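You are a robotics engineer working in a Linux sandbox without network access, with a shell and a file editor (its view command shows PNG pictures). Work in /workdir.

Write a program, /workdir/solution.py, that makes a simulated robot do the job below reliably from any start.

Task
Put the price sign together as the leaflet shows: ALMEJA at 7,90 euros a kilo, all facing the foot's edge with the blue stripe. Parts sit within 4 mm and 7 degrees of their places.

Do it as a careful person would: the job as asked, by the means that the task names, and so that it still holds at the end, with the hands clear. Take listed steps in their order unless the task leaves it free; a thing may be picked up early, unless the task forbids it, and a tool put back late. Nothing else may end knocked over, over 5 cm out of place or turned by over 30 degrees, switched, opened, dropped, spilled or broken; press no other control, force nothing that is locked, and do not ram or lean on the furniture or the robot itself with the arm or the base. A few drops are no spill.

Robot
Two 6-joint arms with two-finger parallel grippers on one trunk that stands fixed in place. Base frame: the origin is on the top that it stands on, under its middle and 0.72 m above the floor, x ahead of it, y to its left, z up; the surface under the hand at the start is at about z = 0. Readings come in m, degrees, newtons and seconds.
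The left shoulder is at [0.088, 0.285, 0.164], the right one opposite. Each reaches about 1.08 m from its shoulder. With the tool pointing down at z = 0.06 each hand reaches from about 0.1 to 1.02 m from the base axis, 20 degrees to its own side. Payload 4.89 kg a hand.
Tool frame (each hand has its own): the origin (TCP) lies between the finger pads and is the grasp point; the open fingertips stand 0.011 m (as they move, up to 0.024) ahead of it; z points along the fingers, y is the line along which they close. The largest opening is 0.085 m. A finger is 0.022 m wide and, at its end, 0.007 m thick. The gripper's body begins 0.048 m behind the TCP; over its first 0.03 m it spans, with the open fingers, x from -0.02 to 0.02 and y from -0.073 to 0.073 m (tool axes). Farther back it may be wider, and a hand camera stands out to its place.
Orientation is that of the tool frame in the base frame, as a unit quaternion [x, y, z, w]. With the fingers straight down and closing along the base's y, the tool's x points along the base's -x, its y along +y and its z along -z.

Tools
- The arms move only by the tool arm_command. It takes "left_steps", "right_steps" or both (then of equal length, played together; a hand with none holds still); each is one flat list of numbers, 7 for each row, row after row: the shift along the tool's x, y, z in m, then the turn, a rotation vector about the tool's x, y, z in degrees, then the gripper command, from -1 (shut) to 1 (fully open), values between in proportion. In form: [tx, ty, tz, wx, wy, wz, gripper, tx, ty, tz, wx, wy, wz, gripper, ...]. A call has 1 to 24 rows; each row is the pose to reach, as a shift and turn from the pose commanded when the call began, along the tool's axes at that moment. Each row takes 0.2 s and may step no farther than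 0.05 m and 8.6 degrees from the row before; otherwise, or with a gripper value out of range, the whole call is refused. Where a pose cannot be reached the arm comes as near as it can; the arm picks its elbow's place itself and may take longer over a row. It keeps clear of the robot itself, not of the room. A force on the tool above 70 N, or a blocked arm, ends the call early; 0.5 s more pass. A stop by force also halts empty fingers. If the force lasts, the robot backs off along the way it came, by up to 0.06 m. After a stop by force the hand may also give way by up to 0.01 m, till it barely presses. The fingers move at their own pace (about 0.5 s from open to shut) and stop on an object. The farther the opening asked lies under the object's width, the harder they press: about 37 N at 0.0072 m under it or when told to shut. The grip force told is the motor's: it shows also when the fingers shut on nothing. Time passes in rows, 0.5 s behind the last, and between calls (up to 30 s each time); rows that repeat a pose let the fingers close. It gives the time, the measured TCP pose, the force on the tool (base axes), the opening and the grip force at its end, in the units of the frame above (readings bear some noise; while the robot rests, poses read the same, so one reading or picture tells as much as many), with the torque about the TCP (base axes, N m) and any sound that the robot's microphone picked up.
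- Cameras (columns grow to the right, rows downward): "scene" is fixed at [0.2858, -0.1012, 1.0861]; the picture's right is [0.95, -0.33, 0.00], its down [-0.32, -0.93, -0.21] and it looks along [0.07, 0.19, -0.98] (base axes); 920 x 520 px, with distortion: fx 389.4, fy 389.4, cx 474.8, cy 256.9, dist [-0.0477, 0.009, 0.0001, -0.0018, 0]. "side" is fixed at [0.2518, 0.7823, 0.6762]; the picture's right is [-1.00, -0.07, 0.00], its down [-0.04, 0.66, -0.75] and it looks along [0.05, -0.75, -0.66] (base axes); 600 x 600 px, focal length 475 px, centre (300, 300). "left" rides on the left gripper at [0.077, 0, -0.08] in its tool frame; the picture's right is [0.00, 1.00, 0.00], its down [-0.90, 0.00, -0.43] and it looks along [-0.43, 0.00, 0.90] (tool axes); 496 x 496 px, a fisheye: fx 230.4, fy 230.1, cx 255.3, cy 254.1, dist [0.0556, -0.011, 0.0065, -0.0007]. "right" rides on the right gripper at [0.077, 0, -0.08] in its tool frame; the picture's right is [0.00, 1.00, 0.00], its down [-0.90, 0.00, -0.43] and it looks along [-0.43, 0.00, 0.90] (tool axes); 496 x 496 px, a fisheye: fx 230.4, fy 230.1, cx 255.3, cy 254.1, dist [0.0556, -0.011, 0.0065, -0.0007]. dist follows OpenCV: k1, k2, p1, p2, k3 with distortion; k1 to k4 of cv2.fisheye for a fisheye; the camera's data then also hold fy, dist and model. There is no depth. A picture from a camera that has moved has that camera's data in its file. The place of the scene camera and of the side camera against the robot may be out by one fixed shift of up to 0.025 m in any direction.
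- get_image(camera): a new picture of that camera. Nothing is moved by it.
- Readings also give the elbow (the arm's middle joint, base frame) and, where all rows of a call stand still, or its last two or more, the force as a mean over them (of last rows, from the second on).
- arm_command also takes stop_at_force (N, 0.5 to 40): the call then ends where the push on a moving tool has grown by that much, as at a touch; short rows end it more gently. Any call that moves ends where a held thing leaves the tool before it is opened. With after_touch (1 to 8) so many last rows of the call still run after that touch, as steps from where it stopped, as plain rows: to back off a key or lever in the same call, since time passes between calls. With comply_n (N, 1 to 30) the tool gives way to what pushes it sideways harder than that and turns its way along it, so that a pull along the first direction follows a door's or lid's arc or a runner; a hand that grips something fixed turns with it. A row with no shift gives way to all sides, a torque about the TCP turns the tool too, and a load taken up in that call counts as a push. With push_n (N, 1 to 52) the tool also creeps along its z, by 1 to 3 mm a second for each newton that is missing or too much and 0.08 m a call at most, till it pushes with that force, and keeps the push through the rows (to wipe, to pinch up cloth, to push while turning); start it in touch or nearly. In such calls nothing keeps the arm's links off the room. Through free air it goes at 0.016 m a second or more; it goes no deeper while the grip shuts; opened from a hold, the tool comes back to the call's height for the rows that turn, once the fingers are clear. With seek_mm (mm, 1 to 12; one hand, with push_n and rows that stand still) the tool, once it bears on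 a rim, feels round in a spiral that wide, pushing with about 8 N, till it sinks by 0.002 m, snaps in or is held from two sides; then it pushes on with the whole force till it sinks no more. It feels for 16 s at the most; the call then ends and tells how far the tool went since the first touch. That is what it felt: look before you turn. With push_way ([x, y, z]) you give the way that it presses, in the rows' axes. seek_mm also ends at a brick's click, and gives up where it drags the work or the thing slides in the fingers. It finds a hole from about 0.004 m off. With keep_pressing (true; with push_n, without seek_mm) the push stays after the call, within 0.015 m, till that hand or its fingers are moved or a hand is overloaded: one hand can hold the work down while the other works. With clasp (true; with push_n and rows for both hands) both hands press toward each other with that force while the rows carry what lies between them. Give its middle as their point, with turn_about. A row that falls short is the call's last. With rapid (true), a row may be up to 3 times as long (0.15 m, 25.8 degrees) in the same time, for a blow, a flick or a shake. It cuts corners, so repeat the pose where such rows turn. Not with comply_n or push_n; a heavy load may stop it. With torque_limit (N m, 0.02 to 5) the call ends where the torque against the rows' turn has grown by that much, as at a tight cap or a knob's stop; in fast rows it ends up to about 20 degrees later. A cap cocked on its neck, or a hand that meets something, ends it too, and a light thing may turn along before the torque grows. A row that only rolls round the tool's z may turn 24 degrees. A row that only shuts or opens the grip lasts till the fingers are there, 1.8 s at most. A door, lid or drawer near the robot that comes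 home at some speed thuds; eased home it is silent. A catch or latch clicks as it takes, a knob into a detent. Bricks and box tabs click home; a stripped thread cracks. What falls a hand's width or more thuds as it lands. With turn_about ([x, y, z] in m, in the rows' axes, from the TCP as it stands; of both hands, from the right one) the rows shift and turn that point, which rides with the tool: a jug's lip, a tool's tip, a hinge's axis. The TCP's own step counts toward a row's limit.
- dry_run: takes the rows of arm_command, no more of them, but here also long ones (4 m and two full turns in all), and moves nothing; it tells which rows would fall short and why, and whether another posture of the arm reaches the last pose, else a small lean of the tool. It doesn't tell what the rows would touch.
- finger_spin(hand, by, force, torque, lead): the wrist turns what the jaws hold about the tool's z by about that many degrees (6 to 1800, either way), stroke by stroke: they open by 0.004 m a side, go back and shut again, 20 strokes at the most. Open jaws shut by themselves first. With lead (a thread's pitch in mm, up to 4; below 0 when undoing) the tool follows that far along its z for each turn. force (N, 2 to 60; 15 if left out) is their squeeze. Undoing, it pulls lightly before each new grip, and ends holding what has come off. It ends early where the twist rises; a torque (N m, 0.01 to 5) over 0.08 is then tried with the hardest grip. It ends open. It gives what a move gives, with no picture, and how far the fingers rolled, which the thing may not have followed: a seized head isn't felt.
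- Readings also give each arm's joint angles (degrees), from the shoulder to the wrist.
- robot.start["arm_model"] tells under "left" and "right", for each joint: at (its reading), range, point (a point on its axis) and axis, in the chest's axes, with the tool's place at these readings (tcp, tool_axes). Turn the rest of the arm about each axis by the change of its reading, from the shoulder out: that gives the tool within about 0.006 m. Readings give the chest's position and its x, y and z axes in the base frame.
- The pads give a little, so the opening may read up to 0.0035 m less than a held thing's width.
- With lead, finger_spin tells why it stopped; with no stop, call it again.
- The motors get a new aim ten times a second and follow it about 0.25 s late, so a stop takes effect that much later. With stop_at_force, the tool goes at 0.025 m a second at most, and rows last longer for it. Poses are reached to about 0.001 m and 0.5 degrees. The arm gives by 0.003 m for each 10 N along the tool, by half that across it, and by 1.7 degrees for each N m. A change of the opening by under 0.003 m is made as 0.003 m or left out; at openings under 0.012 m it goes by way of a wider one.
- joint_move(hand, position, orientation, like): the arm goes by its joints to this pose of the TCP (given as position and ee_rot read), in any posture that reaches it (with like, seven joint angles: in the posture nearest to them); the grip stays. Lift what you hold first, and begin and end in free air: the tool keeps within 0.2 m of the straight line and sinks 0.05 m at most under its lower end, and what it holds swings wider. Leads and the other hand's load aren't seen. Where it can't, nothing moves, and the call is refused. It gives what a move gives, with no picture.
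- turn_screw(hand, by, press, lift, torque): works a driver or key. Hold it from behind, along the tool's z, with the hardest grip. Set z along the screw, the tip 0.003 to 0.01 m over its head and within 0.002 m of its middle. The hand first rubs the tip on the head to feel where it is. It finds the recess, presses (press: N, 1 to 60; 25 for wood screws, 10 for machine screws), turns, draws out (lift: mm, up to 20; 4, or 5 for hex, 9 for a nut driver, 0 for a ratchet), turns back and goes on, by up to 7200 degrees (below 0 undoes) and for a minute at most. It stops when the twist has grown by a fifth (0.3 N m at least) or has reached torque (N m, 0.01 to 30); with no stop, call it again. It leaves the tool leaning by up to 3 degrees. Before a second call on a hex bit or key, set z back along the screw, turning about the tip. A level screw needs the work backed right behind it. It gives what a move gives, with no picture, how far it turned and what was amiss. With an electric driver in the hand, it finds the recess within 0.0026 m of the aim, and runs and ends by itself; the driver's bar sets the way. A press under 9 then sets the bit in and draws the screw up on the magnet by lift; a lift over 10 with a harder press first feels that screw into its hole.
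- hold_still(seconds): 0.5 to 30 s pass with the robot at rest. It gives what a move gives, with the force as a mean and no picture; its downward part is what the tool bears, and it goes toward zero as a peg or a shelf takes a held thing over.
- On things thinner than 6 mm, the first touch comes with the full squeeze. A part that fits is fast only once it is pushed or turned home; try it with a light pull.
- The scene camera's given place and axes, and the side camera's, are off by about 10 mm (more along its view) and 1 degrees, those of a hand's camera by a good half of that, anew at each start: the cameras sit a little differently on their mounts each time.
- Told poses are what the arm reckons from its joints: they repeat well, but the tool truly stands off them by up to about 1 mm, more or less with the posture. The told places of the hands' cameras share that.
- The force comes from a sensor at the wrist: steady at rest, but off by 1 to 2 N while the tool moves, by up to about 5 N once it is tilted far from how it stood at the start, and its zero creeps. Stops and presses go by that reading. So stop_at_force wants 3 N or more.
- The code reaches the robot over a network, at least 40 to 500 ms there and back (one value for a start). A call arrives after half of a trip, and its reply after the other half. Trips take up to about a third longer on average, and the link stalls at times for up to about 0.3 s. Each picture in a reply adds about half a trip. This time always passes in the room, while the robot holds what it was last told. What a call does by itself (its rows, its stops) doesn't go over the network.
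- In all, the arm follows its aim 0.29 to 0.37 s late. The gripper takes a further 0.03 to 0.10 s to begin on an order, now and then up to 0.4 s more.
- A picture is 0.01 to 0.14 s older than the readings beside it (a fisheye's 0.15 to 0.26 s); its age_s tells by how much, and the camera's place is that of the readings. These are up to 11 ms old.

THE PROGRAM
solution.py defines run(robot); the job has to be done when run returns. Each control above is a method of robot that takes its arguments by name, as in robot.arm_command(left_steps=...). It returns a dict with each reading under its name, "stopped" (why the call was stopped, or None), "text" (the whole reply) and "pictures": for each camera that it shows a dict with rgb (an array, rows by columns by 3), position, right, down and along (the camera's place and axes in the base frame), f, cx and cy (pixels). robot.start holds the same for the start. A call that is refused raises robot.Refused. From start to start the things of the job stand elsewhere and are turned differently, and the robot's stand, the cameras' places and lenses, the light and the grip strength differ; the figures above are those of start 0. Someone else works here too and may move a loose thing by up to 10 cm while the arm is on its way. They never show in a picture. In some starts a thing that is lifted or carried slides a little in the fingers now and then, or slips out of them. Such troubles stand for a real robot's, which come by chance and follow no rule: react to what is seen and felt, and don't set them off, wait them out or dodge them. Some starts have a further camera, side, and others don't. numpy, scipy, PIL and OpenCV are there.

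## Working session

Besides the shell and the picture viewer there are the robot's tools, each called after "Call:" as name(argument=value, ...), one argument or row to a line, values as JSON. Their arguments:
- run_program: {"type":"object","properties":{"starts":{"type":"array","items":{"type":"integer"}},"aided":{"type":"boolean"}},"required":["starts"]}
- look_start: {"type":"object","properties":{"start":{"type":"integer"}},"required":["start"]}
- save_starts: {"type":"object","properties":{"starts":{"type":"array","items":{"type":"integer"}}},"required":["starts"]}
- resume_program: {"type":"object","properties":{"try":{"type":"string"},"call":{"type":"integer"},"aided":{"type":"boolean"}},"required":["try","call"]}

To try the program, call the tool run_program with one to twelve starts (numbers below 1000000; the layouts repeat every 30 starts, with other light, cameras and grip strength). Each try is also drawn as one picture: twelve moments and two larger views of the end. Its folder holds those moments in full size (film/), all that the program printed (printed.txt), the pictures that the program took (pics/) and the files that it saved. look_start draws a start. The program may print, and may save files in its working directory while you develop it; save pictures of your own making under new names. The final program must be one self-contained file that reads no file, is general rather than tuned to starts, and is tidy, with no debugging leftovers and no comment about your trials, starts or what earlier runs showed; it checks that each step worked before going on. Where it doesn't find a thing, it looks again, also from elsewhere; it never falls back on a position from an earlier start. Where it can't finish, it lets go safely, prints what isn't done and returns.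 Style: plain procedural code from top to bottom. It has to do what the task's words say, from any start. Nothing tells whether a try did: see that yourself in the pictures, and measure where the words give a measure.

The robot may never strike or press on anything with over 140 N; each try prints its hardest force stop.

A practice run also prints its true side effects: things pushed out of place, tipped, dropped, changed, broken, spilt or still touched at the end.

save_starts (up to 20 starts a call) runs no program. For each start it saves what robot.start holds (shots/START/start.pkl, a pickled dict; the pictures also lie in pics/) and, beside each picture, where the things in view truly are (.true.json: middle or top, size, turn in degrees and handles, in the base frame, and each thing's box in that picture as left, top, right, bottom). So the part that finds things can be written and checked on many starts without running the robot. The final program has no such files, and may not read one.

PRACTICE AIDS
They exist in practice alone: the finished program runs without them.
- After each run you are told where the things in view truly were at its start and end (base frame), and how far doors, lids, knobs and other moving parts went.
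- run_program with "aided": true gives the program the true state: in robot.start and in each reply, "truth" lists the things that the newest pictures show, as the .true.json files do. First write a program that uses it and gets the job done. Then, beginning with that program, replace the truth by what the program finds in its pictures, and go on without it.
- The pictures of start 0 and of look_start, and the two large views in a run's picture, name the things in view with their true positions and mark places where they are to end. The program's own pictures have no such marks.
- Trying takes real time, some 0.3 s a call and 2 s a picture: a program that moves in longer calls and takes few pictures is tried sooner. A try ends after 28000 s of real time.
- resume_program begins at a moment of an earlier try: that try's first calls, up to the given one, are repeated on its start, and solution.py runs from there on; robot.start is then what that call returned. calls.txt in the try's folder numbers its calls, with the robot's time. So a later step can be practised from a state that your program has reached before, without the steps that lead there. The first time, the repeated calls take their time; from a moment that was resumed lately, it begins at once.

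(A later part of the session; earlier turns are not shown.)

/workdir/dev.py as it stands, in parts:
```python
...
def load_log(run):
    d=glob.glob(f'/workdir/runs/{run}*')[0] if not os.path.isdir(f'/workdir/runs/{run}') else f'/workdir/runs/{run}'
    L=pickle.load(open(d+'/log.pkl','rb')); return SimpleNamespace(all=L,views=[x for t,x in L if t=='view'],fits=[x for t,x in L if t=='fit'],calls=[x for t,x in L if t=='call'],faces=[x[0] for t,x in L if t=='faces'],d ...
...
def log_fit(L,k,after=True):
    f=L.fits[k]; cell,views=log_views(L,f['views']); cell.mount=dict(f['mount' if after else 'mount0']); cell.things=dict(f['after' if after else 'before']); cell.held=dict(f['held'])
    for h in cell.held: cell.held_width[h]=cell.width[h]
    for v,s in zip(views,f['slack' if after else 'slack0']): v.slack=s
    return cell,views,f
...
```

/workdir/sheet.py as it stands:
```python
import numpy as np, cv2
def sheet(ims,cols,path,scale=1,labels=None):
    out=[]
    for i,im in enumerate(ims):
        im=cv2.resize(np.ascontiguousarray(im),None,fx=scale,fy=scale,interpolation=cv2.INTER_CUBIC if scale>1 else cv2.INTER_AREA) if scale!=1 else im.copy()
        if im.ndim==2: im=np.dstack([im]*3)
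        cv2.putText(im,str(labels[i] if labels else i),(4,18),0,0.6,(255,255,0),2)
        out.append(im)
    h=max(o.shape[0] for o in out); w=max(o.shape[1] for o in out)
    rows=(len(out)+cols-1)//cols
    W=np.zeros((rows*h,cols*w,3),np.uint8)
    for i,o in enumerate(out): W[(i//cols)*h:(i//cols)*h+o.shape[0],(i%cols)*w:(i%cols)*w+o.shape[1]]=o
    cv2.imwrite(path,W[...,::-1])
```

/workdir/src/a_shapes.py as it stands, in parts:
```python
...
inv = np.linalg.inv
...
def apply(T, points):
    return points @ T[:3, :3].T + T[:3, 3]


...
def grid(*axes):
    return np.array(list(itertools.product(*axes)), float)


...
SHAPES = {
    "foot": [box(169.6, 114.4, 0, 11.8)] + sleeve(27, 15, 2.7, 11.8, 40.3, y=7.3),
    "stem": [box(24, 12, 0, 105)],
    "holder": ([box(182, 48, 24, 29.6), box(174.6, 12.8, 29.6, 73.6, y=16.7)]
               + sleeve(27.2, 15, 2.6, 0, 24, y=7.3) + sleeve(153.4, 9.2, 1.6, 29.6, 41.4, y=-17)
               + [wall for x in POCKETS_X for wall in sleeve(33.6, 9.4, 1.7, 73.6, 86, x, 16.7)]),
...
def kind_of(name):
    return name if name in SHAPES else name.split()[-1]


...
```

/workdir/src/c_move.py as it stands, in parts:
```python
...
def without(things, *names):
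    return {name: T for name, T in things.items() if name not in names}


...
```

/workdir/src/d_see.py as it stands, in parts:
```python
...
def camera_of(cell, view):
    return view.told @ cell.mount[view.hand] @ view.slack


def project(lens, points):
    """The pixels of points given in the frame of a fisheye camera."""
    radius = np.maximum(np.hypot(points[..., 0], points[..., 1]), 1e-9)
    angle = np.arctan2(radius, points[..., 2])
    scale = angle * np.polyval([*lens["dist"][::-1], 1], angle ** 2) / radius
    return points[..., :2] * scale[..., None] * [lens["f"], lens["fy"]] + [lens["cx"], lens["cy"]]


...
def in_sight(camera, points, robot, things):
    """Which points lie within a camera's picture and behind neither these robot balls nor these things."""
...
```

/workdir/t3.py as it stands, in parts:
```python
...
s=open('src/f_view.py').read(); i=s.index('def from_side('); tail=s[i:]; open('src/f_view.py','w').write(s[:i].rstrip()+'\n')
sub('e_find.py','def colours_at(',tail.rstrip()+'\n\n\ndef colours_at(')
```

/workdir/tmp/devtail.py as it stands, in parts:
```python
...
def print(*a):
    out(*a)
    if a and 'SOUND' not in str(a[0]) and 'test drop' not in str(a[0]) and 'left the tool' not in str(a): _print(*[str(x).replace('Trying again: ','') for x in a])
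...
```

```bash
cd /workdir && cat src/b_arm.py src/c_move.py src/d_see.py
```

```text
# ---------------------------------------------------------------- the robot
# The left arm is the mirror image of the right one. Bodies are sets of balls: rows of x, y, z, radius.

MIRROR = {"left": np.diag([1.0, -1, 1, 1]), "right": np.eye(4)}
SHOULDER = np.array([0.06, -0.42, 0.164])
UPPER_ARM, FOREARM, WRIST_OFFSET, WRIST_LINK, TOOL_LENGTH = 0.425, 0.392, 0.134, 0.100, 0.242
JOINT_LOW = np.radians([-120, -85, 12, -55, 22, -168])
JOINT_HIGH = np.radians([120, 100, 158, 262, 158, 168])
FULL_OPENING = 0.085
CAMERA_ON_TOOL = pose((0.077, 0, -0.08), np.array([[0, 1, 0], [-0.9023, 0, -0.431], [-0.431, 0, 0.9023]]).T)
TOOL_DOWN = turn("y", 180)


def arm_frames(q):
    """Of the right arm: the sideways direction, the elbow, the three wrist points and the tool's pose."""
    ahead, side = np.array([np.cos(q[0]), np.sin(q[0]), 0]), np.array([-np.sin(q[0]), np.cos(q[0]), 0])
    upper, fore, wrist = (np.sin(a) * ahead + np.cos(a) * UP for a in (q[1], q[1] + q[2], q[1] + q[2] - q[3]))
    link = np.cross(side, wrist)
    elbow = SHOULDER + UPPER_ARM * upper
    first = elbow + FOREARM * fore
    second = first + WRIST_OFFSET * side
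    third = second + WRIST_LINK * link
    z = np.cos(q[4]) * side - np.sin(q[4]) * wrist
    x = -np.cos(q[5]) * link - np.sin(q[5]) * np.cross(z, link)
    return side, elbow, first, second, third, pose(third + TOOL_LENGTH * z, np.c_[x, np.cross(z, x), z])


def tool_at(hand, q):
    return MIRROR[hand] @ arm_frames(q)[-1] @ MIRROR[hand]


def joints_for(hand, tool):
    """The joint angles that give this tool pose, or None if it is out of reach."""
    T = MIRROR[hand] @ tool @ MIRROR[hand]
    x, z = T[:3, 0], T[:3, 2]
    third = T[:3, 3] - TOOL_LENGTH * z - SHOULDER
    radius = np.hypot(third[0], third[1])
    if radius < WRIST_OFFSET + 0.03:
        return None
    swing = np.arctan2(third[1], third[0]) - np.arcsin(WRIST_OFFSET / radius)
    ahead, side = np.array([np.cos(swing), np.sin(swing), 0]), np.array([-np.sin(swing), np.cos(swing), 0])
    pitch = np.arctan2(-z @ ahead, -z[2])
    link = np.cos(pitch) * ahead - np.sin(pitch) * UP
    first = third - WRIST_LINK * link
    out, high = first @ ahead, first[2]
    bend = np.arccos(np.clip((out ** 2 + high ** 2 - UPPER_ARM ** 2 - FOREARM ** 2) / (2 * UPPER_ARM * FOREARM), -1, 1))
    lift = np.arctan2(out, high) - np.arctan2(FOREARM * np.sin(bend), UPPER_ARM + FOREARM * np.cos(bend))
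    q = np.array([swing, lift, bend, lift + bend - pitch, np.arccos(np.clip(z @ side, -1, 1)),
                  np.arctan2(np.cross(x, link) @ z, -link @ x)])
    return q if np.all((q > JOINT_LOW) & (q < JOINT_HIGH)) else None


def strain(q):
    """A cost for a posture that is near a joint's limit, or has the wrist over on the other arm's side."""
    margins = np.minimum(q - JOINT_LOW, JOINT_HIGH - q)
    return np.maximum(0.3 - margins, 0).sum() + 2 * max(arm_frames(q)[4][1], 0)


def rod(start, end, radius, count):
    return np.c_[np.linspace(start, end, count), np.full(count, radius)]


def moved(T, balls):
    return np.c_[apply(T, balls[:, :3]), balls[:, 3]]


def arm_balls(hand, q):
    """The arm from its shoulder to its flange."""
    side, elbow, first, second, third, tool = arm_frames(q)
    link, z = (third - second) / WRIST_LINK, tool[:3, 2]
    return moved(MIRROR[hand], np.vstack([
        rod(SHOULDER + 0.05 * side, SHOULDER + 0.165 * side, 0.078, 5),
        rod(SHOULDER + 0.138 * side, elbow + 0.138 * side, 0.068, 11),
        rod(elbow - 0.005 * side, elbow + 0.165 * side, 0.072, 5),
        rod(elbow + 0.007 * side, first + 0.007 * side, 0.047, 11),
        rod(first - 0.02 * side, second, 0.047, 6),
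        rod(second - 0.03 * link, third, 0.047, 5),
        rod(third - 0.03 * z, third + 0.085 * z, 0.045, 5)]))


SHOULDER_END, UPPER_ARM_END, FOREARM_END, ARM_END = 6, 16, 32, 48      # rows of arm_balls
BASE_BALLS = {hand: moved(MIRROR[hand], np.vstack([rod(SHOULDER * [1, 1, 0], SHOULDER * [1, 1, 0.3], 0.078, 2),
                                                   rod(SHOULDER * [1, 1, 0.6], SHOULDER * [1, 1, 1.15], 0.066, 3)]))
              for hand in HANDS}
MAST_BALLS = np.vstack([rod((0, 0, 0), (0.005, 0, 0.1), 0.056, 4), rod((-0.02, 0, 0.14), (-0.12, 0, 0.9), 0.05, 16)])


def fingertip(opening):
    """How far the fingertips stand ahead of the TCP at this opening."""
    return np.sqrt(0.057 ** 2 - (opening / 2 - 0.0052) ** 2) - 0.0323


def gripper_balls(opening):
    """The gripper with its camera, in the tool's frame. The pads come first and the body last."""
    y, tip = opening / 2, fingertip(opening)
    spread = opening / FULL_OPENING
    knuckle = (0.055 + 0.010 * spread ** 0.7, -0.060 - 0.025 * spread)
    pad = np.c_[grid(np.linspace(-0.008, 0.008, 4), [y + 0.0035], tip - np.linspace(0.003, 0.034, 6)), np.full(24, 0.0035)]
    finger = np.vstack([rod((x, y + 0.007, tip - 0.012), (x, y + 0.007, tip - 0.036), 0.0065, 4) for x in (-0.003, 0.003)]
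                       + [rod((x, y + 0.010, tip - 0.046), (x, 0.014, -0.075), 0.009, 5) for x in (-0.0105, 0.0105)]
                       + [rod((x, y + 0.023, tip - 0.049), (x, *knuckle), 0.010, 5) for x in (-0.006, 0.006)])
    body = np.vstack([rod((0, -0.008, -0.068), (0, 0.008, -0.068), 0.021, 2),
                      rod((0, -0.028, -0.085), (0, 0.028, -0.085), 0.022, 3),
                      rod((0, 0, -0.118), (0, 0, -0.16), 0.041, 3),
                      rod((-0.042, 0, -0.096), (-0.042, 0, -0.108), 0.023, 2),
                      rod((0.045, 0, -0.115), (0.065, 0, -0.104), 0.012, 2),
                      [[0.083, 0, -0.094, 0.024]]])
    return np.vstack([pad, pad * [1, -1, 1, 1], finger, finger * [1, -1, 1, 1], body])


PAD_BALLS, BODY_BALLS = 48, 13


def part_balls(name):
    """Balls that fill a part, in its own frame."""
    balls = []
    for low, high in BULKS[kind_of(name)]:
        radius = np.min(high - low) / 2
        points = grid(*(np.unique(np.linspace(a + radius, b - radius, int((b - a) / 0.014) + 2).round(5))
                        for a, b in zip(low, high)))
        balls.append(np.c_[points, np.full(len(points), radius)])
    return np.vstack(balls)


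def ball_gaps(a, b):
    """The gap from each of the balls a (..., 4) to the nearest of the balls b (n, 4)."""
    squared = (a[..., :3] ** 2).sum(-1)[..., None] + (b[:, :3] ** 2).sum(-1) - 2 * a[..., :3] @ b[:, :3].T
    return (np.sqrt(np.maximum(squared, 0)) - b[:, 3]).min(-1) - a[..., 3]


# ---------------------------------------------------------------- moving
# The cell holds what is known: the robot's readings, where the things are, and what each hand holds.

class Trouble(Exception):
    """A step did not work as planned."""


class Lost(Trouble):
    """A thing is not where it was thought to be."""


def new_cell(robot):
    cell = SimpleNamespace(
        robot=robot, tool={}, joints={}, width={},      # the readings of each hand
        grip=dict.fromkeys(HANDS, FULL_OPENING),        # the opening asked of each hand
        mount=dict.fromkeys(HANDS, np.eye(4)),          # how each camera sits off its told place
        table_tint={},                                  # how the table last looked to each camera
        held={}, held_width={},                         # a hand's part with its pose in the tool's frame; its width
        things={},                                      # the pose of each thing
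        seated={"foot"},                                # parts in their places
        faced=set(), read=set(),                        # parts whose front is known; tiles whose figure was read
        strays=set(),                                   # plates and tiles that were found outside their sleeves
        put_off=set(),                                  # tiles that go in after the others
        overview=[], calibrated=False,
        failures=0, doubts=[],                          # since the last step was done; things with poses they were not seen at
        random=np.random.default_rng(0))
    take_readings(cell, robot.start)
    return cell


def take_readings(cell, reply):
    for hand in HANDS:
        cell.tool[hand] = pose(reply[f"{hand}_position"], Rotation.from_quat(reply[f"{hand}_ee_rot"]).as_matrix())
        cell.joints[hand] = np.radians(np.delete(reply[f"{hand}_joint angles"], 2))
        cell.width[hand] = max(reply[f"{hand}_gripper_width"], 0.0)
    for hand, (name, in_tool) in cell.held.items():
        cell.things[name] = cell.tool[hand] @ in_tool
    return reply


def play(cell, hand, path, **options):
    """Takes the tool through these poses, a row each, for as long as it keeps up. Tells whether a call was stopped."""
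    while path and close_to(cell.tool[hand], path[0], 0.049, 8.5):
        rows = []
        for T in path[:24]:
            twist = to_twist(inv(cell.tool[hand]) @ T)
            rows += [*twist[:3], *np.degrees(twist[3:]), 2 * cell.grip[hand] / FULL_OPENING - 1]
        reply = take_readings(cell, cell.robot.arm_command(**{f"{hand}_steps": [float(v) for v in rows]}, **options))
        for holder, (name, _) in list(cell.held.items()):
            if cell.width[holder] < cell.held_width[holder] - 0.004:
                del cell.held[holder]
                raise Lost(f"the {name} slipped out of the {holder} hand")
        if reply["stopped"]:
            return True
        path = path[24:]
    return False


def line(start, end, fractions):
    twist = to_twist(inv(start) @ end)
    return [start @ from_twist(twist * fraction) for fraction in fractions]


def eased(rows):
    """Fractions of a way that starts and ends softly, and at its fastest would take so many rows."""
    count = max(2, int(np.ceil(rows * np.pi / 2)))
    return (1 - np.cos(np.pi * np.arange(1, count + 1) / count)) / 2


def glide(cell, hand, goal, step=0.02):
    """A straight move through free air."""
    distance, angle = apart(cell.tool[hand], goal)
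    if play(cell, hand, line(cell.tool[hand], goal, eased(max(distance / step, angle / 5))) + [goal]):
        raise Lost(f"the {hand} hand was stopped on its way")


def feel(cell, hand, goal, step, force):
    """A slow straight move that ends at a touch. Returns how far short of the goal it ended."""
    count = int(apart(cell.tool[hand], goal)[0] / step) + 1
    play(cell, hand, line(cell.tool[hand], goal, np.arange(1, count + 1) / count), stop_at_force=force)
    return apart(cell.tool[hand], goal)[0]


def set_grip(cell, hand, opening):
    cell.grip[hand] = min(opening, FULL_OPENING)
    play(cell, hand, [cell.tool[hand]] * 3)


def thing_gaps(things, balls):
    """The gap from each ball to the table or the nearest of these things. Wide gaps count as 5 cm."""
    gaps = np.minimum(balls[..., 2] - balls[..., 3], 0.05)
    for name, T in things.items():
        boxes, points = BULKS[kind_of(name)], apply(inv(T), balls[..., :3])
        near = box_distance([(np.min(boxes, axis=(0, 1)), np.max(boxes, axis=(0, 1)))], points) - balls[..., 3] < gaps
        if near.any():
            gaps[near] = np.minimum(gaps[near], box_distance(boxes, points[near]) - balls[near][:, 3])
    return gaps


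def hand_balls(cell, hand):
    """The gripper and what it holds, in the tool's frame."""
    balls = gripper_balls(cell.width[hand])
    if hand in cell.held:
        name, in_tool = cell.held[hand]
        balls = np.vstack([balls, moved(in_tool, part_balls(name))])
    return balls


def body_balls(hand, q, carried):
    return np.vstack([arm_balls(hand, q), moved(tool_at(hand, q), carried)])


def without(things, *names):
    return {name: T for name, T in things.items() if name not in names}


def arm_gaps(hand, configurations, carried, things, other_arm):
    """For each configuration, each ball's gap to the things, the table and the rest of the robot."""
    balls = np.array([body_balls(hand, q, carried) for q in configurations])
    gaps = np.minimum(thing_gaps(things, balls), ball_gaps(balls, np.vstack([MAST_BALLS, BASE_BALLS[OTHER[hand]], other_arm])))
    for row, own in zip(gaps, balls):
        near_end = np.vstack([own[:UPPER_ARM_END], BASE_BALLS[hand]])
        row[FOREARM_END:] = np.minimum(row[FOREARM_END:], ball_gaps(own[FOREARM_END:], near_end))
        row[ARM_END:] = np.minimum(row[ARM_END:], ball_gaps(own[ARM_END:], own[UPPER_ARM_END:FOREARM_END]))
    # The shoulder's balls are oversized, since the robot keeps its other hand that far off.
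    gaps[:, :SHOULDER_END] += 0.033
    return gaps


def in_hands(cell):
    return [name for name, _ in cell.held.values()]


def resting(cell):
    return without(cell.things, *in_hands(cell))


def gaps_now(cell, hand, configurations):
    """Each ball's gap in these configurations, as things stand."""
    other = OTHER[hand]
    return arm_gaps(hand, configurations, hand_balls(cell, hand), resting(cell),
                    body_balls(other, cell.joints[other], hand_balls(cell, other)))


def rows_between(hand, start, end):
    """How many rows it takes at full pace to go from one configuration straight to another."""
    tools = [tool_at(hand, q) for q in np.linspace(start, end, 9)]
    return 8 * max(max(distance / 0.042, angle / 7.5) for distance, angle in map(apart, tools, tools[1:]))


PARKS = [np.radians([swing, -10, 100, 90, 90, 0]) for swing in (-20, -55, -90)]
PARK_OVER_TABLE = np.radians([5, -15, 112, 97, 90, 0])


def over_table(points):
    return np.all((points[..., 0] < 0.62) & (np.abs(points[..., 1]) < 0.46))


def find_route(cell, hand, goal, margin):
    """The corners of a free way in joint space from here to the goal configuration, or None."""
    start = cell.joints[hand]
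    needed = np.minimum(margin, gaps_now(cell, hand, [start, goal]).min(0) - 0.002)

    def free(a, b):
        way = np.linspace(a, b, 4 + 2 * int(rows_between(hand, a, b)))
        return all(np.all(gaps_now(cell, hand, way[k::4]) > needed) for k in (2, 0, 1, 3))

    def raised(q, height):
        T = tool_at(hand, q)
        higher = joints_for(hand, shift(z=height - T[2, 3]) @ T) if T[2, 3] < height - 0.01 else None
        return [] if higher is None else [higher]

    near = apart(tool_at(hand, start), tool_at(hand, goal))[0] < 0.1
    for height in [0] * int(near) + [0.2, 0.28, 0.36]:
        corners = [start, *raised(start, height), *raised(goal, height), goal]
        if all(map(free, corners, corners[1:])):
            return corners

    # Grow a tree of ways from either end, till both reach the same configuration.
    vias = [via for q in (start, goal) for height in (0.2, 0.3, 0.4) for via in raised(q, height)] + PARKS
    vias += [centre + cell.random.normal(0, spread, 6) for spread in np.linspace(0.15, 0.7, 50)
             for centre in (start, goal, (start + goal) / 2)]
    trees = [[start]], [[goal]]
    for via in np.clip(vias, JOINT_LOW + 0.02, JOINT_HIGH - 0.02):
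        place = tool_at(hand, via)[:3, 3]
        allowed = place[0] > 0.05 and place[2] < 0.65 and (hand not in cell.held or over_table(place))
        if allowed and np.all(gaps_now(cell, hand, [via]) > needed):
            ways = []
            for tree in trees:
                nearest = sorted(tree, key=lambda way: norm(way[-1] - via) + 0.4 * len(way))[:2]
                ways += itertools.islice((way + [via] for way in nearest if free(way[-1], via)), 1)
                tree += [way for way in ways[-1:] if way[0] is tree[0][0]]
            if len(ways) == 2:
                return ways[0] + ways[1][-2::-1]
    return None


def try_travel(cell, hand, goal, margin=0.02):
    """Takes the tool to this pose, round whatever is in the way. Tells whether it got there."""
    q = joints_for(hand, goal)
    if q is not None and np.abs(q - cell.joints[hand]).max() < 0.004:
        return True
    corners = None if q is None else find_route(cell, hand, q, margin)
    if corners is None:
        return False
    path = [tool_at(hand, a + (b - a) * fraction) for a, b in zip(corners, corners[1:])
            for fraction in eased(rows_between(hand, a, b))]
    if play(cell, hand, path + path[-1:] * 2):
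        raise Lost(f"the {hand} hand was stopped on its way")
    return close_to(cell.tool[hand], goal, 0.006, 3)


def parking(cell, hand):
    return tool_at(hand, PARK_OVER_TABLE if hand in cell.held else PARKS[0])


def travel(cell, hand, goal):
    """Takes the tool to this pose. If need be the other arm gets out of the way, and the way is a narrow one."""
    other = OTHER[hand]
    for aside in [] if other in cell.held else PARKS[::2]:
        if try_travel(cell, hand, goal):
            return
        try_travel(cell, other, tool_at(other, aside))
    if not try_travel(cell, hand, goal) and not try_travel(cell, hand, goal, 0.007):
        raise Lost(f"there is no free way for the {hand} hand")


def park(cell, hand):
    travel(cell, hand, parking(cell, hand))


def go_to(cell, hand, goal, then=()):
    """Travels to a pose, with the other arm out of the way there and at the poses that are to follow."""
    other, carried = OTHER[hand], hand_balls(cell, hand)
    configurations = [q for q in (joints_for(hand, T) for T in [goal, *then]) if q is not None]
    needed = np.vstack([body_balls(hand, q, carried) for q in configurations + [cell.joints[hand]]])
    place = max([cell.joints[other]] + PARKS,
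                key=lambda q: min(ball_gaps(needed, body_balls(other, q, hand_balls(cell, other))).min(), 0.03))
    travel(cell, other, tool_at(other, place))
    travel(cell, hand, goal)


# ---------------------------------------------------------------- seeing

def ramp(x, zero, one):
    return np.clip((x - zero) / (one - zero), 0, 1)


TABLE_POINTS = grid(np.arange(0.1, 0.6, 0.01), np.arange(-0.45, 0.45, 0.01), [0])
TABLE_TINT = np.array([0.43, 0.03, 150])


def colour_maps(cell, view):
    """How well each pixel matches each colour, from 0 to 1; white goes on growing with the brightness.
    The table, as the warmest of the plain surfaces, gives the white balance and the exposure."""
    smooth = cv2.GaussianBlur(view.lens["rgb"].astype(np.float32), (0, 0), 0.6)
    r, g, b = np.log(smooth + 8).transpose(2, 0, 1)
    warm, purple, bright = tints = np.array([r - b, r + b - 2 * g, smooth.max(2)])
    points = TABLE_POINTS[in_sight(view.told, TABLE_POINTS, view.robot, cell.things)]
    table = sample(np.dstack(tints), project(view.lens, apply(inv(view.told), points))) if len(points) else np.zeros((0, 3))
    table = table[(np.abs(table[:, 1]) < 0.25) & (table[:, 2] > 50)]
    if len(table) > 100:
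        cell.table_tint[view.hand] = np.median(table[np.abs(table[:, 0] - np.percentile(table[:, 0], 75)) < 0.1], axis=0)
    tint = cell.table_tint.get(view.hand, TABLE_TINT).tolist()
    unclipped = ramp(smooth.min(2), 235, 200)
    warm, purple = warm + (TABLE_TINT[0] - tint[0]) * unclipped, purple + TABLE_TINT[1] - tint[1]
    bright = bright * TABLE_TINT[2] / tint[2]
    plain = ramp(np.abs(purple), 0.3, 0.18)
    grey = plain * ramp(np.abs(warm), 0.34, 0.2) * ramp(bright, 50, 80)
    return {"table": plain * ramp(warm, 0.2, 0.34) * ramp(bright, 40, 60),
            "grey": grey,
            "white": grey * (bright / 140) ** 3,
            "black": ramp(bright, 170, 95) * ramp(np.abs(warm), 0.4, 0.22),
            "blue": ramp(purple, 0.12, 0.4) * ramp(warm, -0.15, -0.4),
            "red": ramp(purple, 0.25, 0.55) * ramp(warm, 0.3, 0.6),
            "yellow": ramp(purple, -0.15, -0.4) * ramp(warm, 0.3, 0.6)}


def colour_of(name):
    special = {"holder": "blue", "kg tile": "red", "yellow plate": "yellow", "ALMEJA plate": "white"}
    return special.get(name, "black" if kind_of(name) == "tile" else "grey")


def look(cell, hand, at_held=True):
    """Takes a picture with this hand's camera. Its slack is how far the arm stood off its told pose.
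    Held parts that are not looked at count as part of the robot."""
    picture = cell.robot.get_image(camera=hand)["pictures"][hand]
    axes = Rotation.from_matrix(np.c_[picture["right"], picture["down"], picture["along"]]).as_matrix()
    robot = [body_balls(h, cell.joints[h], gripper_balls(cell.width[h]) if at_held else hand_balls(cell, h)) for h in HANDS]
    view = SimpleNamespace(
        hand=hand, lens=picture, told=pose(picture["position"], axes), slack=np.eye(4),
        image=cv2.GaussianBlur(np.sqrt(255 * picture["rgb"].astype(np.float32)), (0, 0), 0.5),
        robot=np.vstack([*robot, *BASE_BALLS.values(), MAST_BALLS]))
    view.colours = {colour: match.astype(np.float32) for colour, match in colour_maps(cell, view).items()}
    return view


def camera_of(cell, view):
    return view.told @ cell.mount[view.hand] @ view.slack


def project(lens, points):
    """The pixels of points given in the frame of a fisheye camera."""
    radius = np.maximum(np.hypot(points[..., 0], points[..., 1]), 1e-9)
    angle = np.arctan2(radius, points[..., 2])
    scale = angle * np.polyval([*lens["dist"][::-1], 1], angle ** 2) / radius
    return points[..., :2] * scale[..., None] * [lens["f"], lens["fy"]] + [lens["cx"], lens["cy"]]


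def sample(image, pixels):
    """The image's values at these pixels (..., 2)."""
    flat = pixels.reshape(-1, 2).astype(np.float32)
    rows = np.resize(flat, (len(flat) // 1024 + 1, 1024, 2))
    values = cv2.remap(image, rows, None, cv2.INTER_LINEAR).reshape(-1, *image.shape[2:])
    return values[:len(flat)].reshape(pixels.shape[:-1] + image.shape[2:])


def rays_hit(boxes, origin, targets, beyond=False):
    """Which rays from the origin meet one of the boxes before their targets, or also beyond them."""
    way = (targets - origin).astype(np.float32)
    way[np.abs(way) < 1e-9] = 1e-9
    corners = (np.array(boxes) + [[2e-5], [-2e-5]] - origin).astype(np.float32)
    enter, leave = 0, np.inf if beyond else 1 - 3e-4 / norm(way, axis=1)[:, None]
    for axis in range(3):
        a, b = corners[:, 0, axis] / way[:, axis, None], corners[:, 1, axis] / way[:, axis, None]
        enter, leave = np.maximum(enter, np.minimum(a, b)), np.minimum(leave, np.maximum(a, b))
    return (enter < leave).any(1)


def in_sight(camera, points, robot, things):
    """Which points lie within a camera's picture and behind neither these robot balls nor these things."""
    eye = camera[:3, 3]
    rays, distances = unit(points - eye), norm(points - eye, axis=1)
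    seen = rays @ camera[:3, 2] > np.cos(0.94)
    ranges = norm(robot[:, :3] - eye, axis=1)
    sines = (robot[:, 3] + 0.0015) / ranges
    directions = unit(robot[:, :3] - eye)
    near = (sines < 1) & (directions @ camera[:3, 2] > -0.3)
    behind = ((rays[seen] @ directions[near].T > np.sqrt(1 - sines[near] ** 2))
              & (distances[seen, None] > (ranges - robot[:, 3])[near]))
    seen[seen] = ~behind.any(1)
    for name, T in things.items():
        to_middle, size = apply(T, middle_of(name)) - eye, norm(extent_of(name)) / 2
        along = np.clip(rays @ to_middle, 0, distances)
        close = seen & (norm(rays * along[:, None] - to_middle, axis=1) < size)
        if close.any():
            seen[close] = ~rays_hit(SHAPES[kind_of(name)], apply(inv(T), eye), apply(inv(T), points[close]))
    return seen


def edge_points(boxes, painted=()):
    """Points along the creases of a shape and round its painted patches, with their edges' directions."""
    rows = []
    for index, (low, high) in enumerate([*boxes, *painted]):
        for axis in np.nonzero(high - low > 0.0025)[0]:
            count = int(np.ceil((high - low)[axis] / 0.002))
            along, u, v = np.roll(np.eye(3), -axis, axis=0)
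            for a, b in grid((0, 1), (0, 1)):
                points = low + (high - low) * (a * u + b * v + np.outer((np.arange(count) + 0.5) / count, along))
                filled = sum(box_distance(boxes, points + 1e-5 * (i * u + j * v)) < 0 for i, j in grid((-1, 1), (-1, 1)))
                keep = filled % 2 == 1 if index < len(boxes) else filled == 0
                rows += [[*point, *along] for point in points[keep]]
    return np.array(rows)


EDGES = {kind: edge_points(boxes, [STRIPE] if kind == "foot" else []) for kind, boxes in SHAPES.items()}


def visible_edges(cell, view, name, things):
    """The edge points of a thing that a view shows, the way across each, and whether it is on the outline.
    On the outline, the way across leads out of the thing."""
    camera, T, boxes = camera_of(cell, view), things[name], SHAPES[kind_of(name)]
    eye = apply(inv(T), camera[:3, 3])
    pixel = norm(eye - middle_of(name)) / view.lens["f"]
    edges = EDGES[kind_of(name)][::max(1, int(4 * pixel / 0.002), len(EDGES[kind_of(name)]) // 700)]
    edges = edges[in_sight(camera, apply(T, edges[:, :3]), view.robot, things)]
    points, across = edges[:, :3], unit(np.cross(edges[:, 3:], edges[:, :3] - eye))
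    ahead, back = (rays_hit(boxes, eye, points + side * 1.5 * pixel * across, beyond=True) for side in (1, -1))
    return points, edges[:, 3:], across * np.where(ahead, -1, 1)[:, None], ahead != back


def edge_evidence(cell, view, name, T, edges, blur):
    """Searches the picture across each edge point. Returns the offsets (pixels) and the strengths of the
    edges found there, and how each point's offset changes with twists of the thing and of the camera."""
    points, along, across, outline = edges
    to_camera = inv(camera_of(cell, view)) @ T
    R, local = to_camera[:3, :3], apply(to_camera, points)
    pixels = project(view.lens, local)
    slopes = np.stack([project(view.lens, local + 1e-6 * step) - pixels for step in np.eye(3)], axis=2) * 1e6
    tangent = unit(np.einsum("nij,nj->ni", slopes, along @ R.T))
    normal = tangent[:, ::-1] * [-1, 1]
    normal *= np.sign(np.einsum("ni,nij,nj->n", normal, slopes, across @ R.T))[:, None]
    pull = np.einsum("ni,nij->nj", normal, slopes)
    by_thing = np.c_[pull @ R, np.cross(points - middle_of(name), pull @ R)]
    by_camera = -np.c_[pull, np.cross(local, pull)]

    step = max(0.5, blur / 6)
    offsets = step * np.arange(-np.ceil(2.5 * blur / step) - 4, np.ceil(2.5 * blur / step) + 5)
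    lines = pixels[:, None] + offsets[:, None] * normal[:, None]
    profile = sum(sample(view.image, lines + side * tangent[:, None]) for side in (-1.2, 0, 1.2)) / 3
    contrast = norm(profile[:, 4:-2] - profile[:, 2:-4], axis=2)
    before, here, after = contrast[:, :-2], contrast[:, 1:-1], contrast[:, 2:]
    found = offsets[4:-4] + step / 2 * (before - after) / np.minimum(before - 2 * here + after, -1e-6)
    strength = ((here >= before) & (here > after)) * ramp(here, 2.5, 16)
    own = sample(view.colours[colour_of(name)], lines)
    colour_step = outline[:, None] * ramp(own[:, :-8] + own[:, 1:-7] - own[:, 7:-1] - own[:, 8:], 0, 2)
    strength *= np.maximum(colour_step, min(0.5, 0.4 / blur ** 2))
    return np.where(strength > 0, found, 0), strength, by_thing, by_camera


def leeway(shift_mm, tilt_degrees, height_mm=None, yaw_degrees=None):
    """How far off a pose may be: level shift, tilt, height and yaw (standard deviations)."""
    height_mm = shift_mm if height_mm is None else height_mm
    yaw_degrees = tilt_degrees if yaw_degrees is None else yaw_degrees
    return np.r_[np.array([shift_mm, shift_mm, height_mm]) / 1000, np.radians([tilt_degrees, tilt_degrees, yaw_degrees])]


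def fit(cell, views, things, leeways, blurs, slack=None, mounts=None):
    """Moves the things named in leeways till their edges match the views, searching from the first blur
    (pixels) down to the last. Given a leeway, the views' slacks and the cameras' mounts are fitted too.
    The leeway of a held part is in the axes of its tool."""
    holding = {name: cell.tool[hand][:3, :3] for hand, (name, _) in cell.held.items()}
    blocks = {name: k for k, name in enumerate([*leeways, *HANDS, *range(len(views))])}
    information = np.zeros((len(blocks), 6, 6))
    for name, k in blocks.items():
        spread = leeways.get(name, mounts if name in HANDS else slack)
        axes = np.kron(np.eye(2), holding.get(name, np.eye(3)).T @ things[name][:3, :3]) if name in leeways else np.eye(6)
        information[k] = axes.T @ np.diag(np.full(6, 1e16) if spread is None else spread ** -2.0) @ axes
    prior = block_diag(*information)
    total = np.zeros((len(blocks), 6))
    if slack is not None:
        total[len(blocks) - len(views):] = [to_twist(view.slack) for view in views]

    for blur in blurs:
        terms = []
        for (index, view), name in itertools.product(enumerate(views), leeways):
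            edges = visible_edges(cell, view, name, things)
            if len(edges[0]) > 5:
                found, strength, by_thing, by_camera = edge_evidence(cell, view, name, things[name], edges, blur)
                columns = (6 * np.array([blocks[name], blocks[view.hand], blocks[index]])[:, None] + np.arange(6)).ravel()
                terms.append((found, strength, np.c_[by_thing, by_camera, by_camera], columns))
        change = np.zeros(total.size)
        for _ in range(5):
            matrix, vector = prior.copy(), -prior @ total.ravel()
            for found, strength, slopes, columns in terms:
                chances = strength * np.exp(-0.5 * ((found - (slopes @ change[columns])[:, None]) / blur) ** 2)
                weights = 0.25 / blur ** 2 / (chances.sum(1) + 0.08)
                matrix[np.ix_(columns, columns)] += slopes.T @ (slopes * (weights * chances.sum(1))[:, None])
                vector[columns] += slopes.T @ (weights * (chances * found).sum(1))
            change = np.linalg.solve(matrix, vector)
        total += change.reshape(-1, 6)
        for name, twist in zip(blocks, change.reshape(-1, 6)):
            if name in leeways:
                things[name] = things[name] @ about_middle(name, from_twist(twist))
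            elif name in HANDS:
                cell.mount[name] = cell.mount[name] @ from_twist(twist)
            else:
                views[name].slack = views[name].slack @ from_twist(twist)
```

```bash
cd /workdir && export OMP_NUM_THREADS=1 && for d in runs/02[234]_*; do n=$(grep 'final holder' $d/notes.txt | tail -1 | cut -d' ' -f1); echo $d $(grep "^$n print" $d/notes.txt | cut -d' ' -f3 | tr '\n' ' '); done
cat > s51.py <<'E'
from dev import *
L=load_log(sys.argv[1])
k=len(L.fits)-1
cell,views,f=log_fit(L,k)
print(f['views'],list(cell.things))
for v in views:
  for name in ('7 tile','9 tile','0 tile','kg tile'):
    T=cell.things[name]
    low, high = SHAPES[kind_of(name)][0]
    heights, widths = np.arange(high[2] - 0.003, low[2] + 0.002, -0.001), np.arange(low[0] + 0.002, high[0] - 0.001, 0.001)
    points = apply(T, grid(heights, [low[1]], widths)[:, ::-1])
    camera = camera_of(cell, v)
    pixels = project(v.lens, apply(inv(camera), points)).reshape(len(heights), -1, 2)
    area = cv2.contourArea(pixels[[0, 0, -1, -1], [0, -1, -1, 0]].astype(np.float32))
    print(name,round(area/len(points),2),in_sight(camera, points[::7], v.robot, without(cell.things, name)).mean().round(2),in_sight(camera, points[::7], v.robot, {}).mean().round(2))
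sheet([v.lens['rgb'] for v in views],2,'/workdir/tmp/s.png',1,['a','b'])
E
python s51.py 024_start55
```

```text
runs/022_start32 ALMEJA 7 9 kg
runs/022_start33 ALMEJA 7 kg
runs/022_start35 ALMEJA 7 kg
runs/022_start36 ALMEJA 7
runs/022_start37 ALMEJA 7 9 0 kg
runs/022_start41 ALMEJA 7 9 kg
runs/023_start39 7 9
runs/023_start42 ALMEJA 7 9 0 kg
runs/023_start44 ALMEJA 7
runs/023_start45 ALMEJA 7
runs/023_start46 ALMEJA 7
runs/023_start47 ALMEJA 7 kg
runs/023_start55 ALMEJA 7 kg
runs/024_start30 ALMEJA 7 9 0
runs/024_start52 7 9 0 kg
runs/024_start55 ALMEJA 7 kg
runs/024_start58 ALMEJA 7 kg
[190, 191] ['foot', 'tile block', 'plate block', 'leaflet', 'holder', 'yellow plate', 'stem', 'ALMEJA plate', '7 tile', '0 tile', 'kg tile', '9 tile']
7 tile 1.48 1.0 1.0
9 tile 1.26 0.74 0.74
0 tile 0.98 0.61 0.61
kg tile 0.72 0.87 0.87
7 tile 0.63 0.99 0.99
9 tile 0.91 0.51 0.51
0 tile 1.25 0.81 0.81
kg tile 1.56 1.0 1.0
```

View /workdir/tmp/s.png

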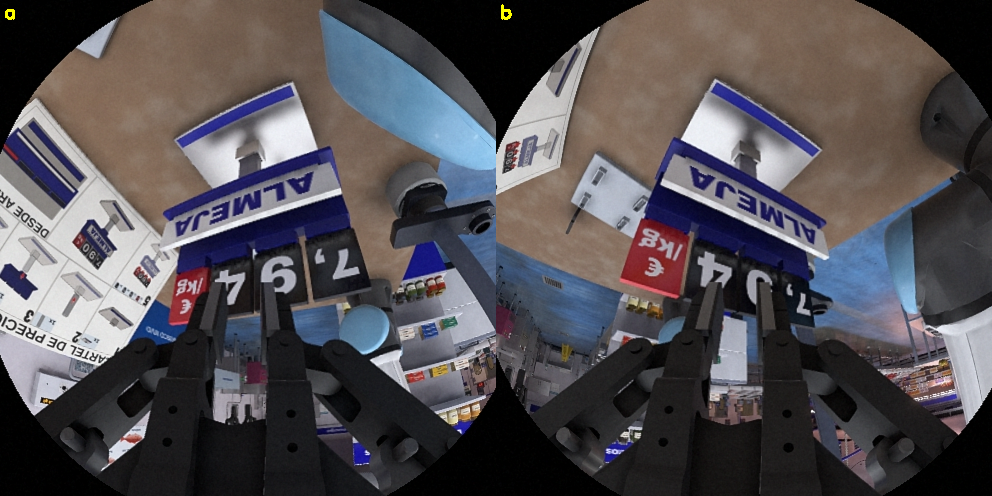

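```bash
cd /workdir; cat tmp/devtail.py tmp/droptail.py; cat ed.py; cut -c1-220 runs/024_start52/notes.txt | sed -n '/TEST DROP ALMEJA/,$p' | head -30
```

```text
# ======== dev only
import pickle, time, traceback
PEND=[]; LOG=[]; CELL=[]; NP=[0]; NCALL=[0]
OUT=[]; _print=print
def out(*a): OUT.append(' '.join(map(str,a)))
def print(*a):
    out(*a)
    if a and 'SOUND' not in str(a[0]) and 'test drop' not in str(a[0]) and 'left the tool' not in str(a): _print(*[str(x).replace('Trying again: ','') for x in a])
def _fmt(a):
    if isinstance(a,float): return f"{a:.4g}"
    if isinstance(a,np.ndarray) and a.shape==(6,): return str(np.round(np.r_[a[:3]*1000,np.degrees(a[3:])],1).tolist())
    return str(a)
def _grip(g,T):
    t=T@g.pose; return f"w{g.width*1000:.0f} at{np.round(apply(g.pose,np.array([0,0,fingertip(g.width)]))*1000).astype(int)} lean{np.degrees(np.arccos(-t[2,2])):.0f}"
def note(tag,*a):
    if tag=='around' and a[3]<=80: return
    if tag=='locate' and len(a[0].split())>1 and 'ALM' not in a[0]: return
    if tag=='faces': LOG.append((tag,a)); return
    if tag=='plan':
        n,p,T,G=a; out(f'#{NCALL[0]} plan',n,p.hand,_grip(p.grip,T),'=>' if p.second_grip else '->',_grip(p.second_grip or p.grip,place_of(CELL[0],n) if STEPS[n][0] in CELL[0].seated else G)); return
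    LOG.append(('note',(NCALL[0],tag,a)))
    if tag=='locate':
        if a[2]: PEND.append(f'{a[0]}:{a[1]:.2f}')
        return
    if tag in('settle','wayup'): PEND.append(f'{tag}:{a[1]:.2f}/{a[2]:.2f}'+(f'/{a[3]:.0f}' if tag=='settle' else '')); return
    if tag=='locate' and 0: pass
    if tag in('confirm','around'): PEND.append(f'{"~"*(tag=="around")}{a[0]}:{a[1]:.2f}/{a[2]:.2f}'); return
    out(f'#{NCALL[0]}',tag,*map(_fmt,a),*PEND); PEND.clear()
_look=look
def look(cell,hand,**k):
    CELL[:]=[cell]
    v=_look(cell,hand,**k); v.n=NP[0]; NP[0]+=1
    ok,buf=cv2.imencode('.png',v.lens['rgb']); 
    LOG.append(('view',dict(n=v.n,hand=hand,png=buf,cam={k:x for k,x in v.lens.items() if k!='rgb'},tool=dict(cell.tool),joints=dict(cell.joints),width=dict(cell.width),robot=v.robot)))
    return v
_fit=fit
def fit(cell,views,things,leeways,blurs,slack=None,mounts=None):
    before=dict(things); m=dict(cell.mount); s=[v.slack for v in views]
    _fit(cell,views,things,leeways,blurs,slack,mounts)
    if things is cell.things or mounts is not None:
        LOG.append(('fit',dict(call=NCALL[0],views=[v.n for v in views],before=before,after=dict(things),leeways=leeways,blurs=blurs,mount0=m,mount=dict(cell.mount),slack0=s,slack=[v.slack for v in views],held=dict(cell.held))))
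class Proxy:
    def __init__(s,r): s.r=r; s.start=r.start; s.Refused=r.Refused
    def __getattr__(s,k):
        def f(**kw):
            r=getattr(s.r,k)(**kw); NCALL[0]+=1
            if r.get('stopped') and 'as was asked' not in r['stopped']: print(f'#{NCALL[0]} STOP',r.get('stopped')[:70])
            LOG.append(('call',dict(n=NCALL[0],k=k,kw={a:b for a,b in kw.items() if 'steps' not in a},text=r.get('text'),truth=r.get('truth') if k=='get_image' else None)))
            for l in (r.get('text') or '').split('\n'):
                if any(w in l for w in('ound','lick','hud','heard')): print(f'#{NCALL[0]} SOUND',l[:100])
            return r
        return f
_run=run
def run(robot):
    t=time.process_time()
    try: _run(Proxy(robot))
    except Exception: print(*PEND); print(traceback.format_exc()[-500:])
    print('cpu',round(time.process_time()-t),'pics',NP[0],'calls',NCALL[0])
    pickle.dump(LOG,open('log.pkl','wb')); open('notes.txt','w').write('\n'.join(OUT)+'\n')


# ======== dev only: lets each flat part fall once, to practise the recovery
DROPPED=set(); TRIES={}; _pick_up=pick_up; _assemble=assemble; RNG=np.random.default_rng()
def pick_up(cell,hand,name,grip):
    _pick_up(cell,hand,name,grip)
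    if name not in DROPPED and kind_of(name) in DROPKINDS:
        DROPPED.add(name)
        glide(cell,hand,shift(*RNG.uniform(-0.02,0.02,2),0.06)@cell.tool[hand]@turn('x',RNG.uniform(-8,8))@turn('y',RNG.uniform(-8,8)))
        del cell.held[hand]; set_grip(cell,hand,cell.width[hand]+0.03); out('== TEST DROP',name)
        raise Lost('test drop '+name)
def assemble(cell,name):
    TRIES[name]=TRIES.get(name,0)+1
    if TRIES[name]>9 and not cell.held and kind_of(name) in('plate','tile'):
        print('== SKIP',name); del STEPS[name]; return
    _assemble(cell,name)
DROPKINDS=('plate','tile')
def sub(f,a,b,n=1):
    f='/workdir/src/'+f; s=open(f).read(); assert s.count(a)>=1,(f,a); open(f,'w').write(s.replace(a,b) if n==0 else s.replace(a,b,n))
def between(f,a,b,new):
    f='/workdir/src/'+f; s=open(f).read(); i=s.index(a); j=s.index(b,i+1) if b else len(s); open(f,'w').write(s[:i]+new+s[j:])
== TEST DROP ALMEJA plate
#113 TROUBLE
Trying again: test drop ALMEJA plate.
#150 TROUBLE foot:0.66 leaflet:0.72 ALMEJA plate:0.00 ALMEJA plate:0.24 ALMEJA plate:0.23 ALMEJA plate:0.26 ALMEJA plate:0.24 ALMEJA plate:0.23 ALMEJA plate:0.26 ALMEJA plate:0.14 ALMEJA plate:0.19 ALMEJA plate:0.20
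Trying again: the ALMEJA plate is not to be seen.
#171 TROUBLE foot:0.69 leaflet:0.76 ALMEJA plate:0.23 ALMEJA plate:0.74 settle:0.74/0.74/0 wayup:0.01/0.02 ALMEJA plate:0.02/0.01
Trying again: the ALMEJA plate is not where it should be.
#210 TROUBLE foot:0.66 leaflet:0.73 ALMEJA plate:0.00 ALMEJA plate:0.08 ALMEJA plate:0.19 ALMEJA plate:0.28 ALMEJA plate:0.08 ALMEJA plate:0.19 ALMEJA plate:0.28 ALMEJA plate:0.12 ALMEJA plate:0.15 ALMEJA plate:0.26
Trying again: the ALMEJA plate is not to be seen.
#232 TROUBLE foot:0.66 leaflet:0.78 ALMEJA plate:0.26 ALMEJA plate:0.70 settle:0.70/0.70/0 wayup:0.02/0.01 ALMEJA plate:0.04/0.01
Trying again: the ALMEJA plate is not where it should be.
#253 TROUBLE foot:0.69 leaflet:0.72 ALMEJA plate:0.04 ALMEJA plate:0.25 ALMEJA plate:0.22 ALMEJA plate:0.46 wayup:0.33/0.41
Trying again: the ALMEJA plate is the other way up.
#293 TROUBLE foot:0.64 leaflet:0.73 ALMEJA plate:0.12 ALMEJA plate:0.23 ALMEJA plate:0.23 ALMEJA plate:0.23 ALMEJA plate:0.23 ALMEJA plate:0.23 ALMEJA plate:0.23 ALMEJA plate:0.16 ALMEJA plate:0.19 ALMEJA plate:0.16
Trying again: the ALMEJA plate is not to be seen.
#327 TROUBLE foot:0.64 leaflet:0.72 ALMEJA plate:0.21 ALMEJA plate:0.25 ALMEJA plate:0.35 ALMEJA plate:0.21 ALMEJA plate:0.25 ALMEJA plate:0.35 ALMEJA plate:0.12 ALMEJA plate:0.26 ALMEJA plate:0.19
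Trying again: the ALMEJA plate is not to be seen.
#365 TROUBLE foot:0.69 leaflet:0.70 ALMEJA plate:0.24 ALMEJA plate:0.20 ALMEJA plate:0.32 ALMEJA plate:0.24 ALMEJA plate:0.20 ALMEJA plate:0.32 ALMEJA plate:0.24 ALMEJA plate:0.23 ALMEJA plate:0.24
Trying again: the ALMEJA plate is not to be seen.
== SKIP ALMEJA plate
#388 print unread 2 tile 45.75 foot:0.65 leaflet:0.76 ALMEJA plate:0.17 ALMEJA plate:0.19 ALMEJA plate:0.24 unread 2 tile:0.69/0.65
#388 figure 4 0.7738 9 0.5656
#388 print unread 5 tile 42.79
#388 figure 0 0.9134 9 0.7577
#391 print unread 1 tile 36.4 unread 1 tile:0.78/0.72
#391 figure 7 0.8764 2 0.7847
#391 print kg tile 29.61
#391 plan 7 tile left w6 at[ 0  0 44] lean0 -> w6 at[ 0  0 44] lean0
#397 closed 7 tile 0.00081 0.0059 0.006 7 tile:0.54/0.51 ~foot:0.51/0.32 ~tile block:0.69/0.66
#401 SOUND heard: thud
```

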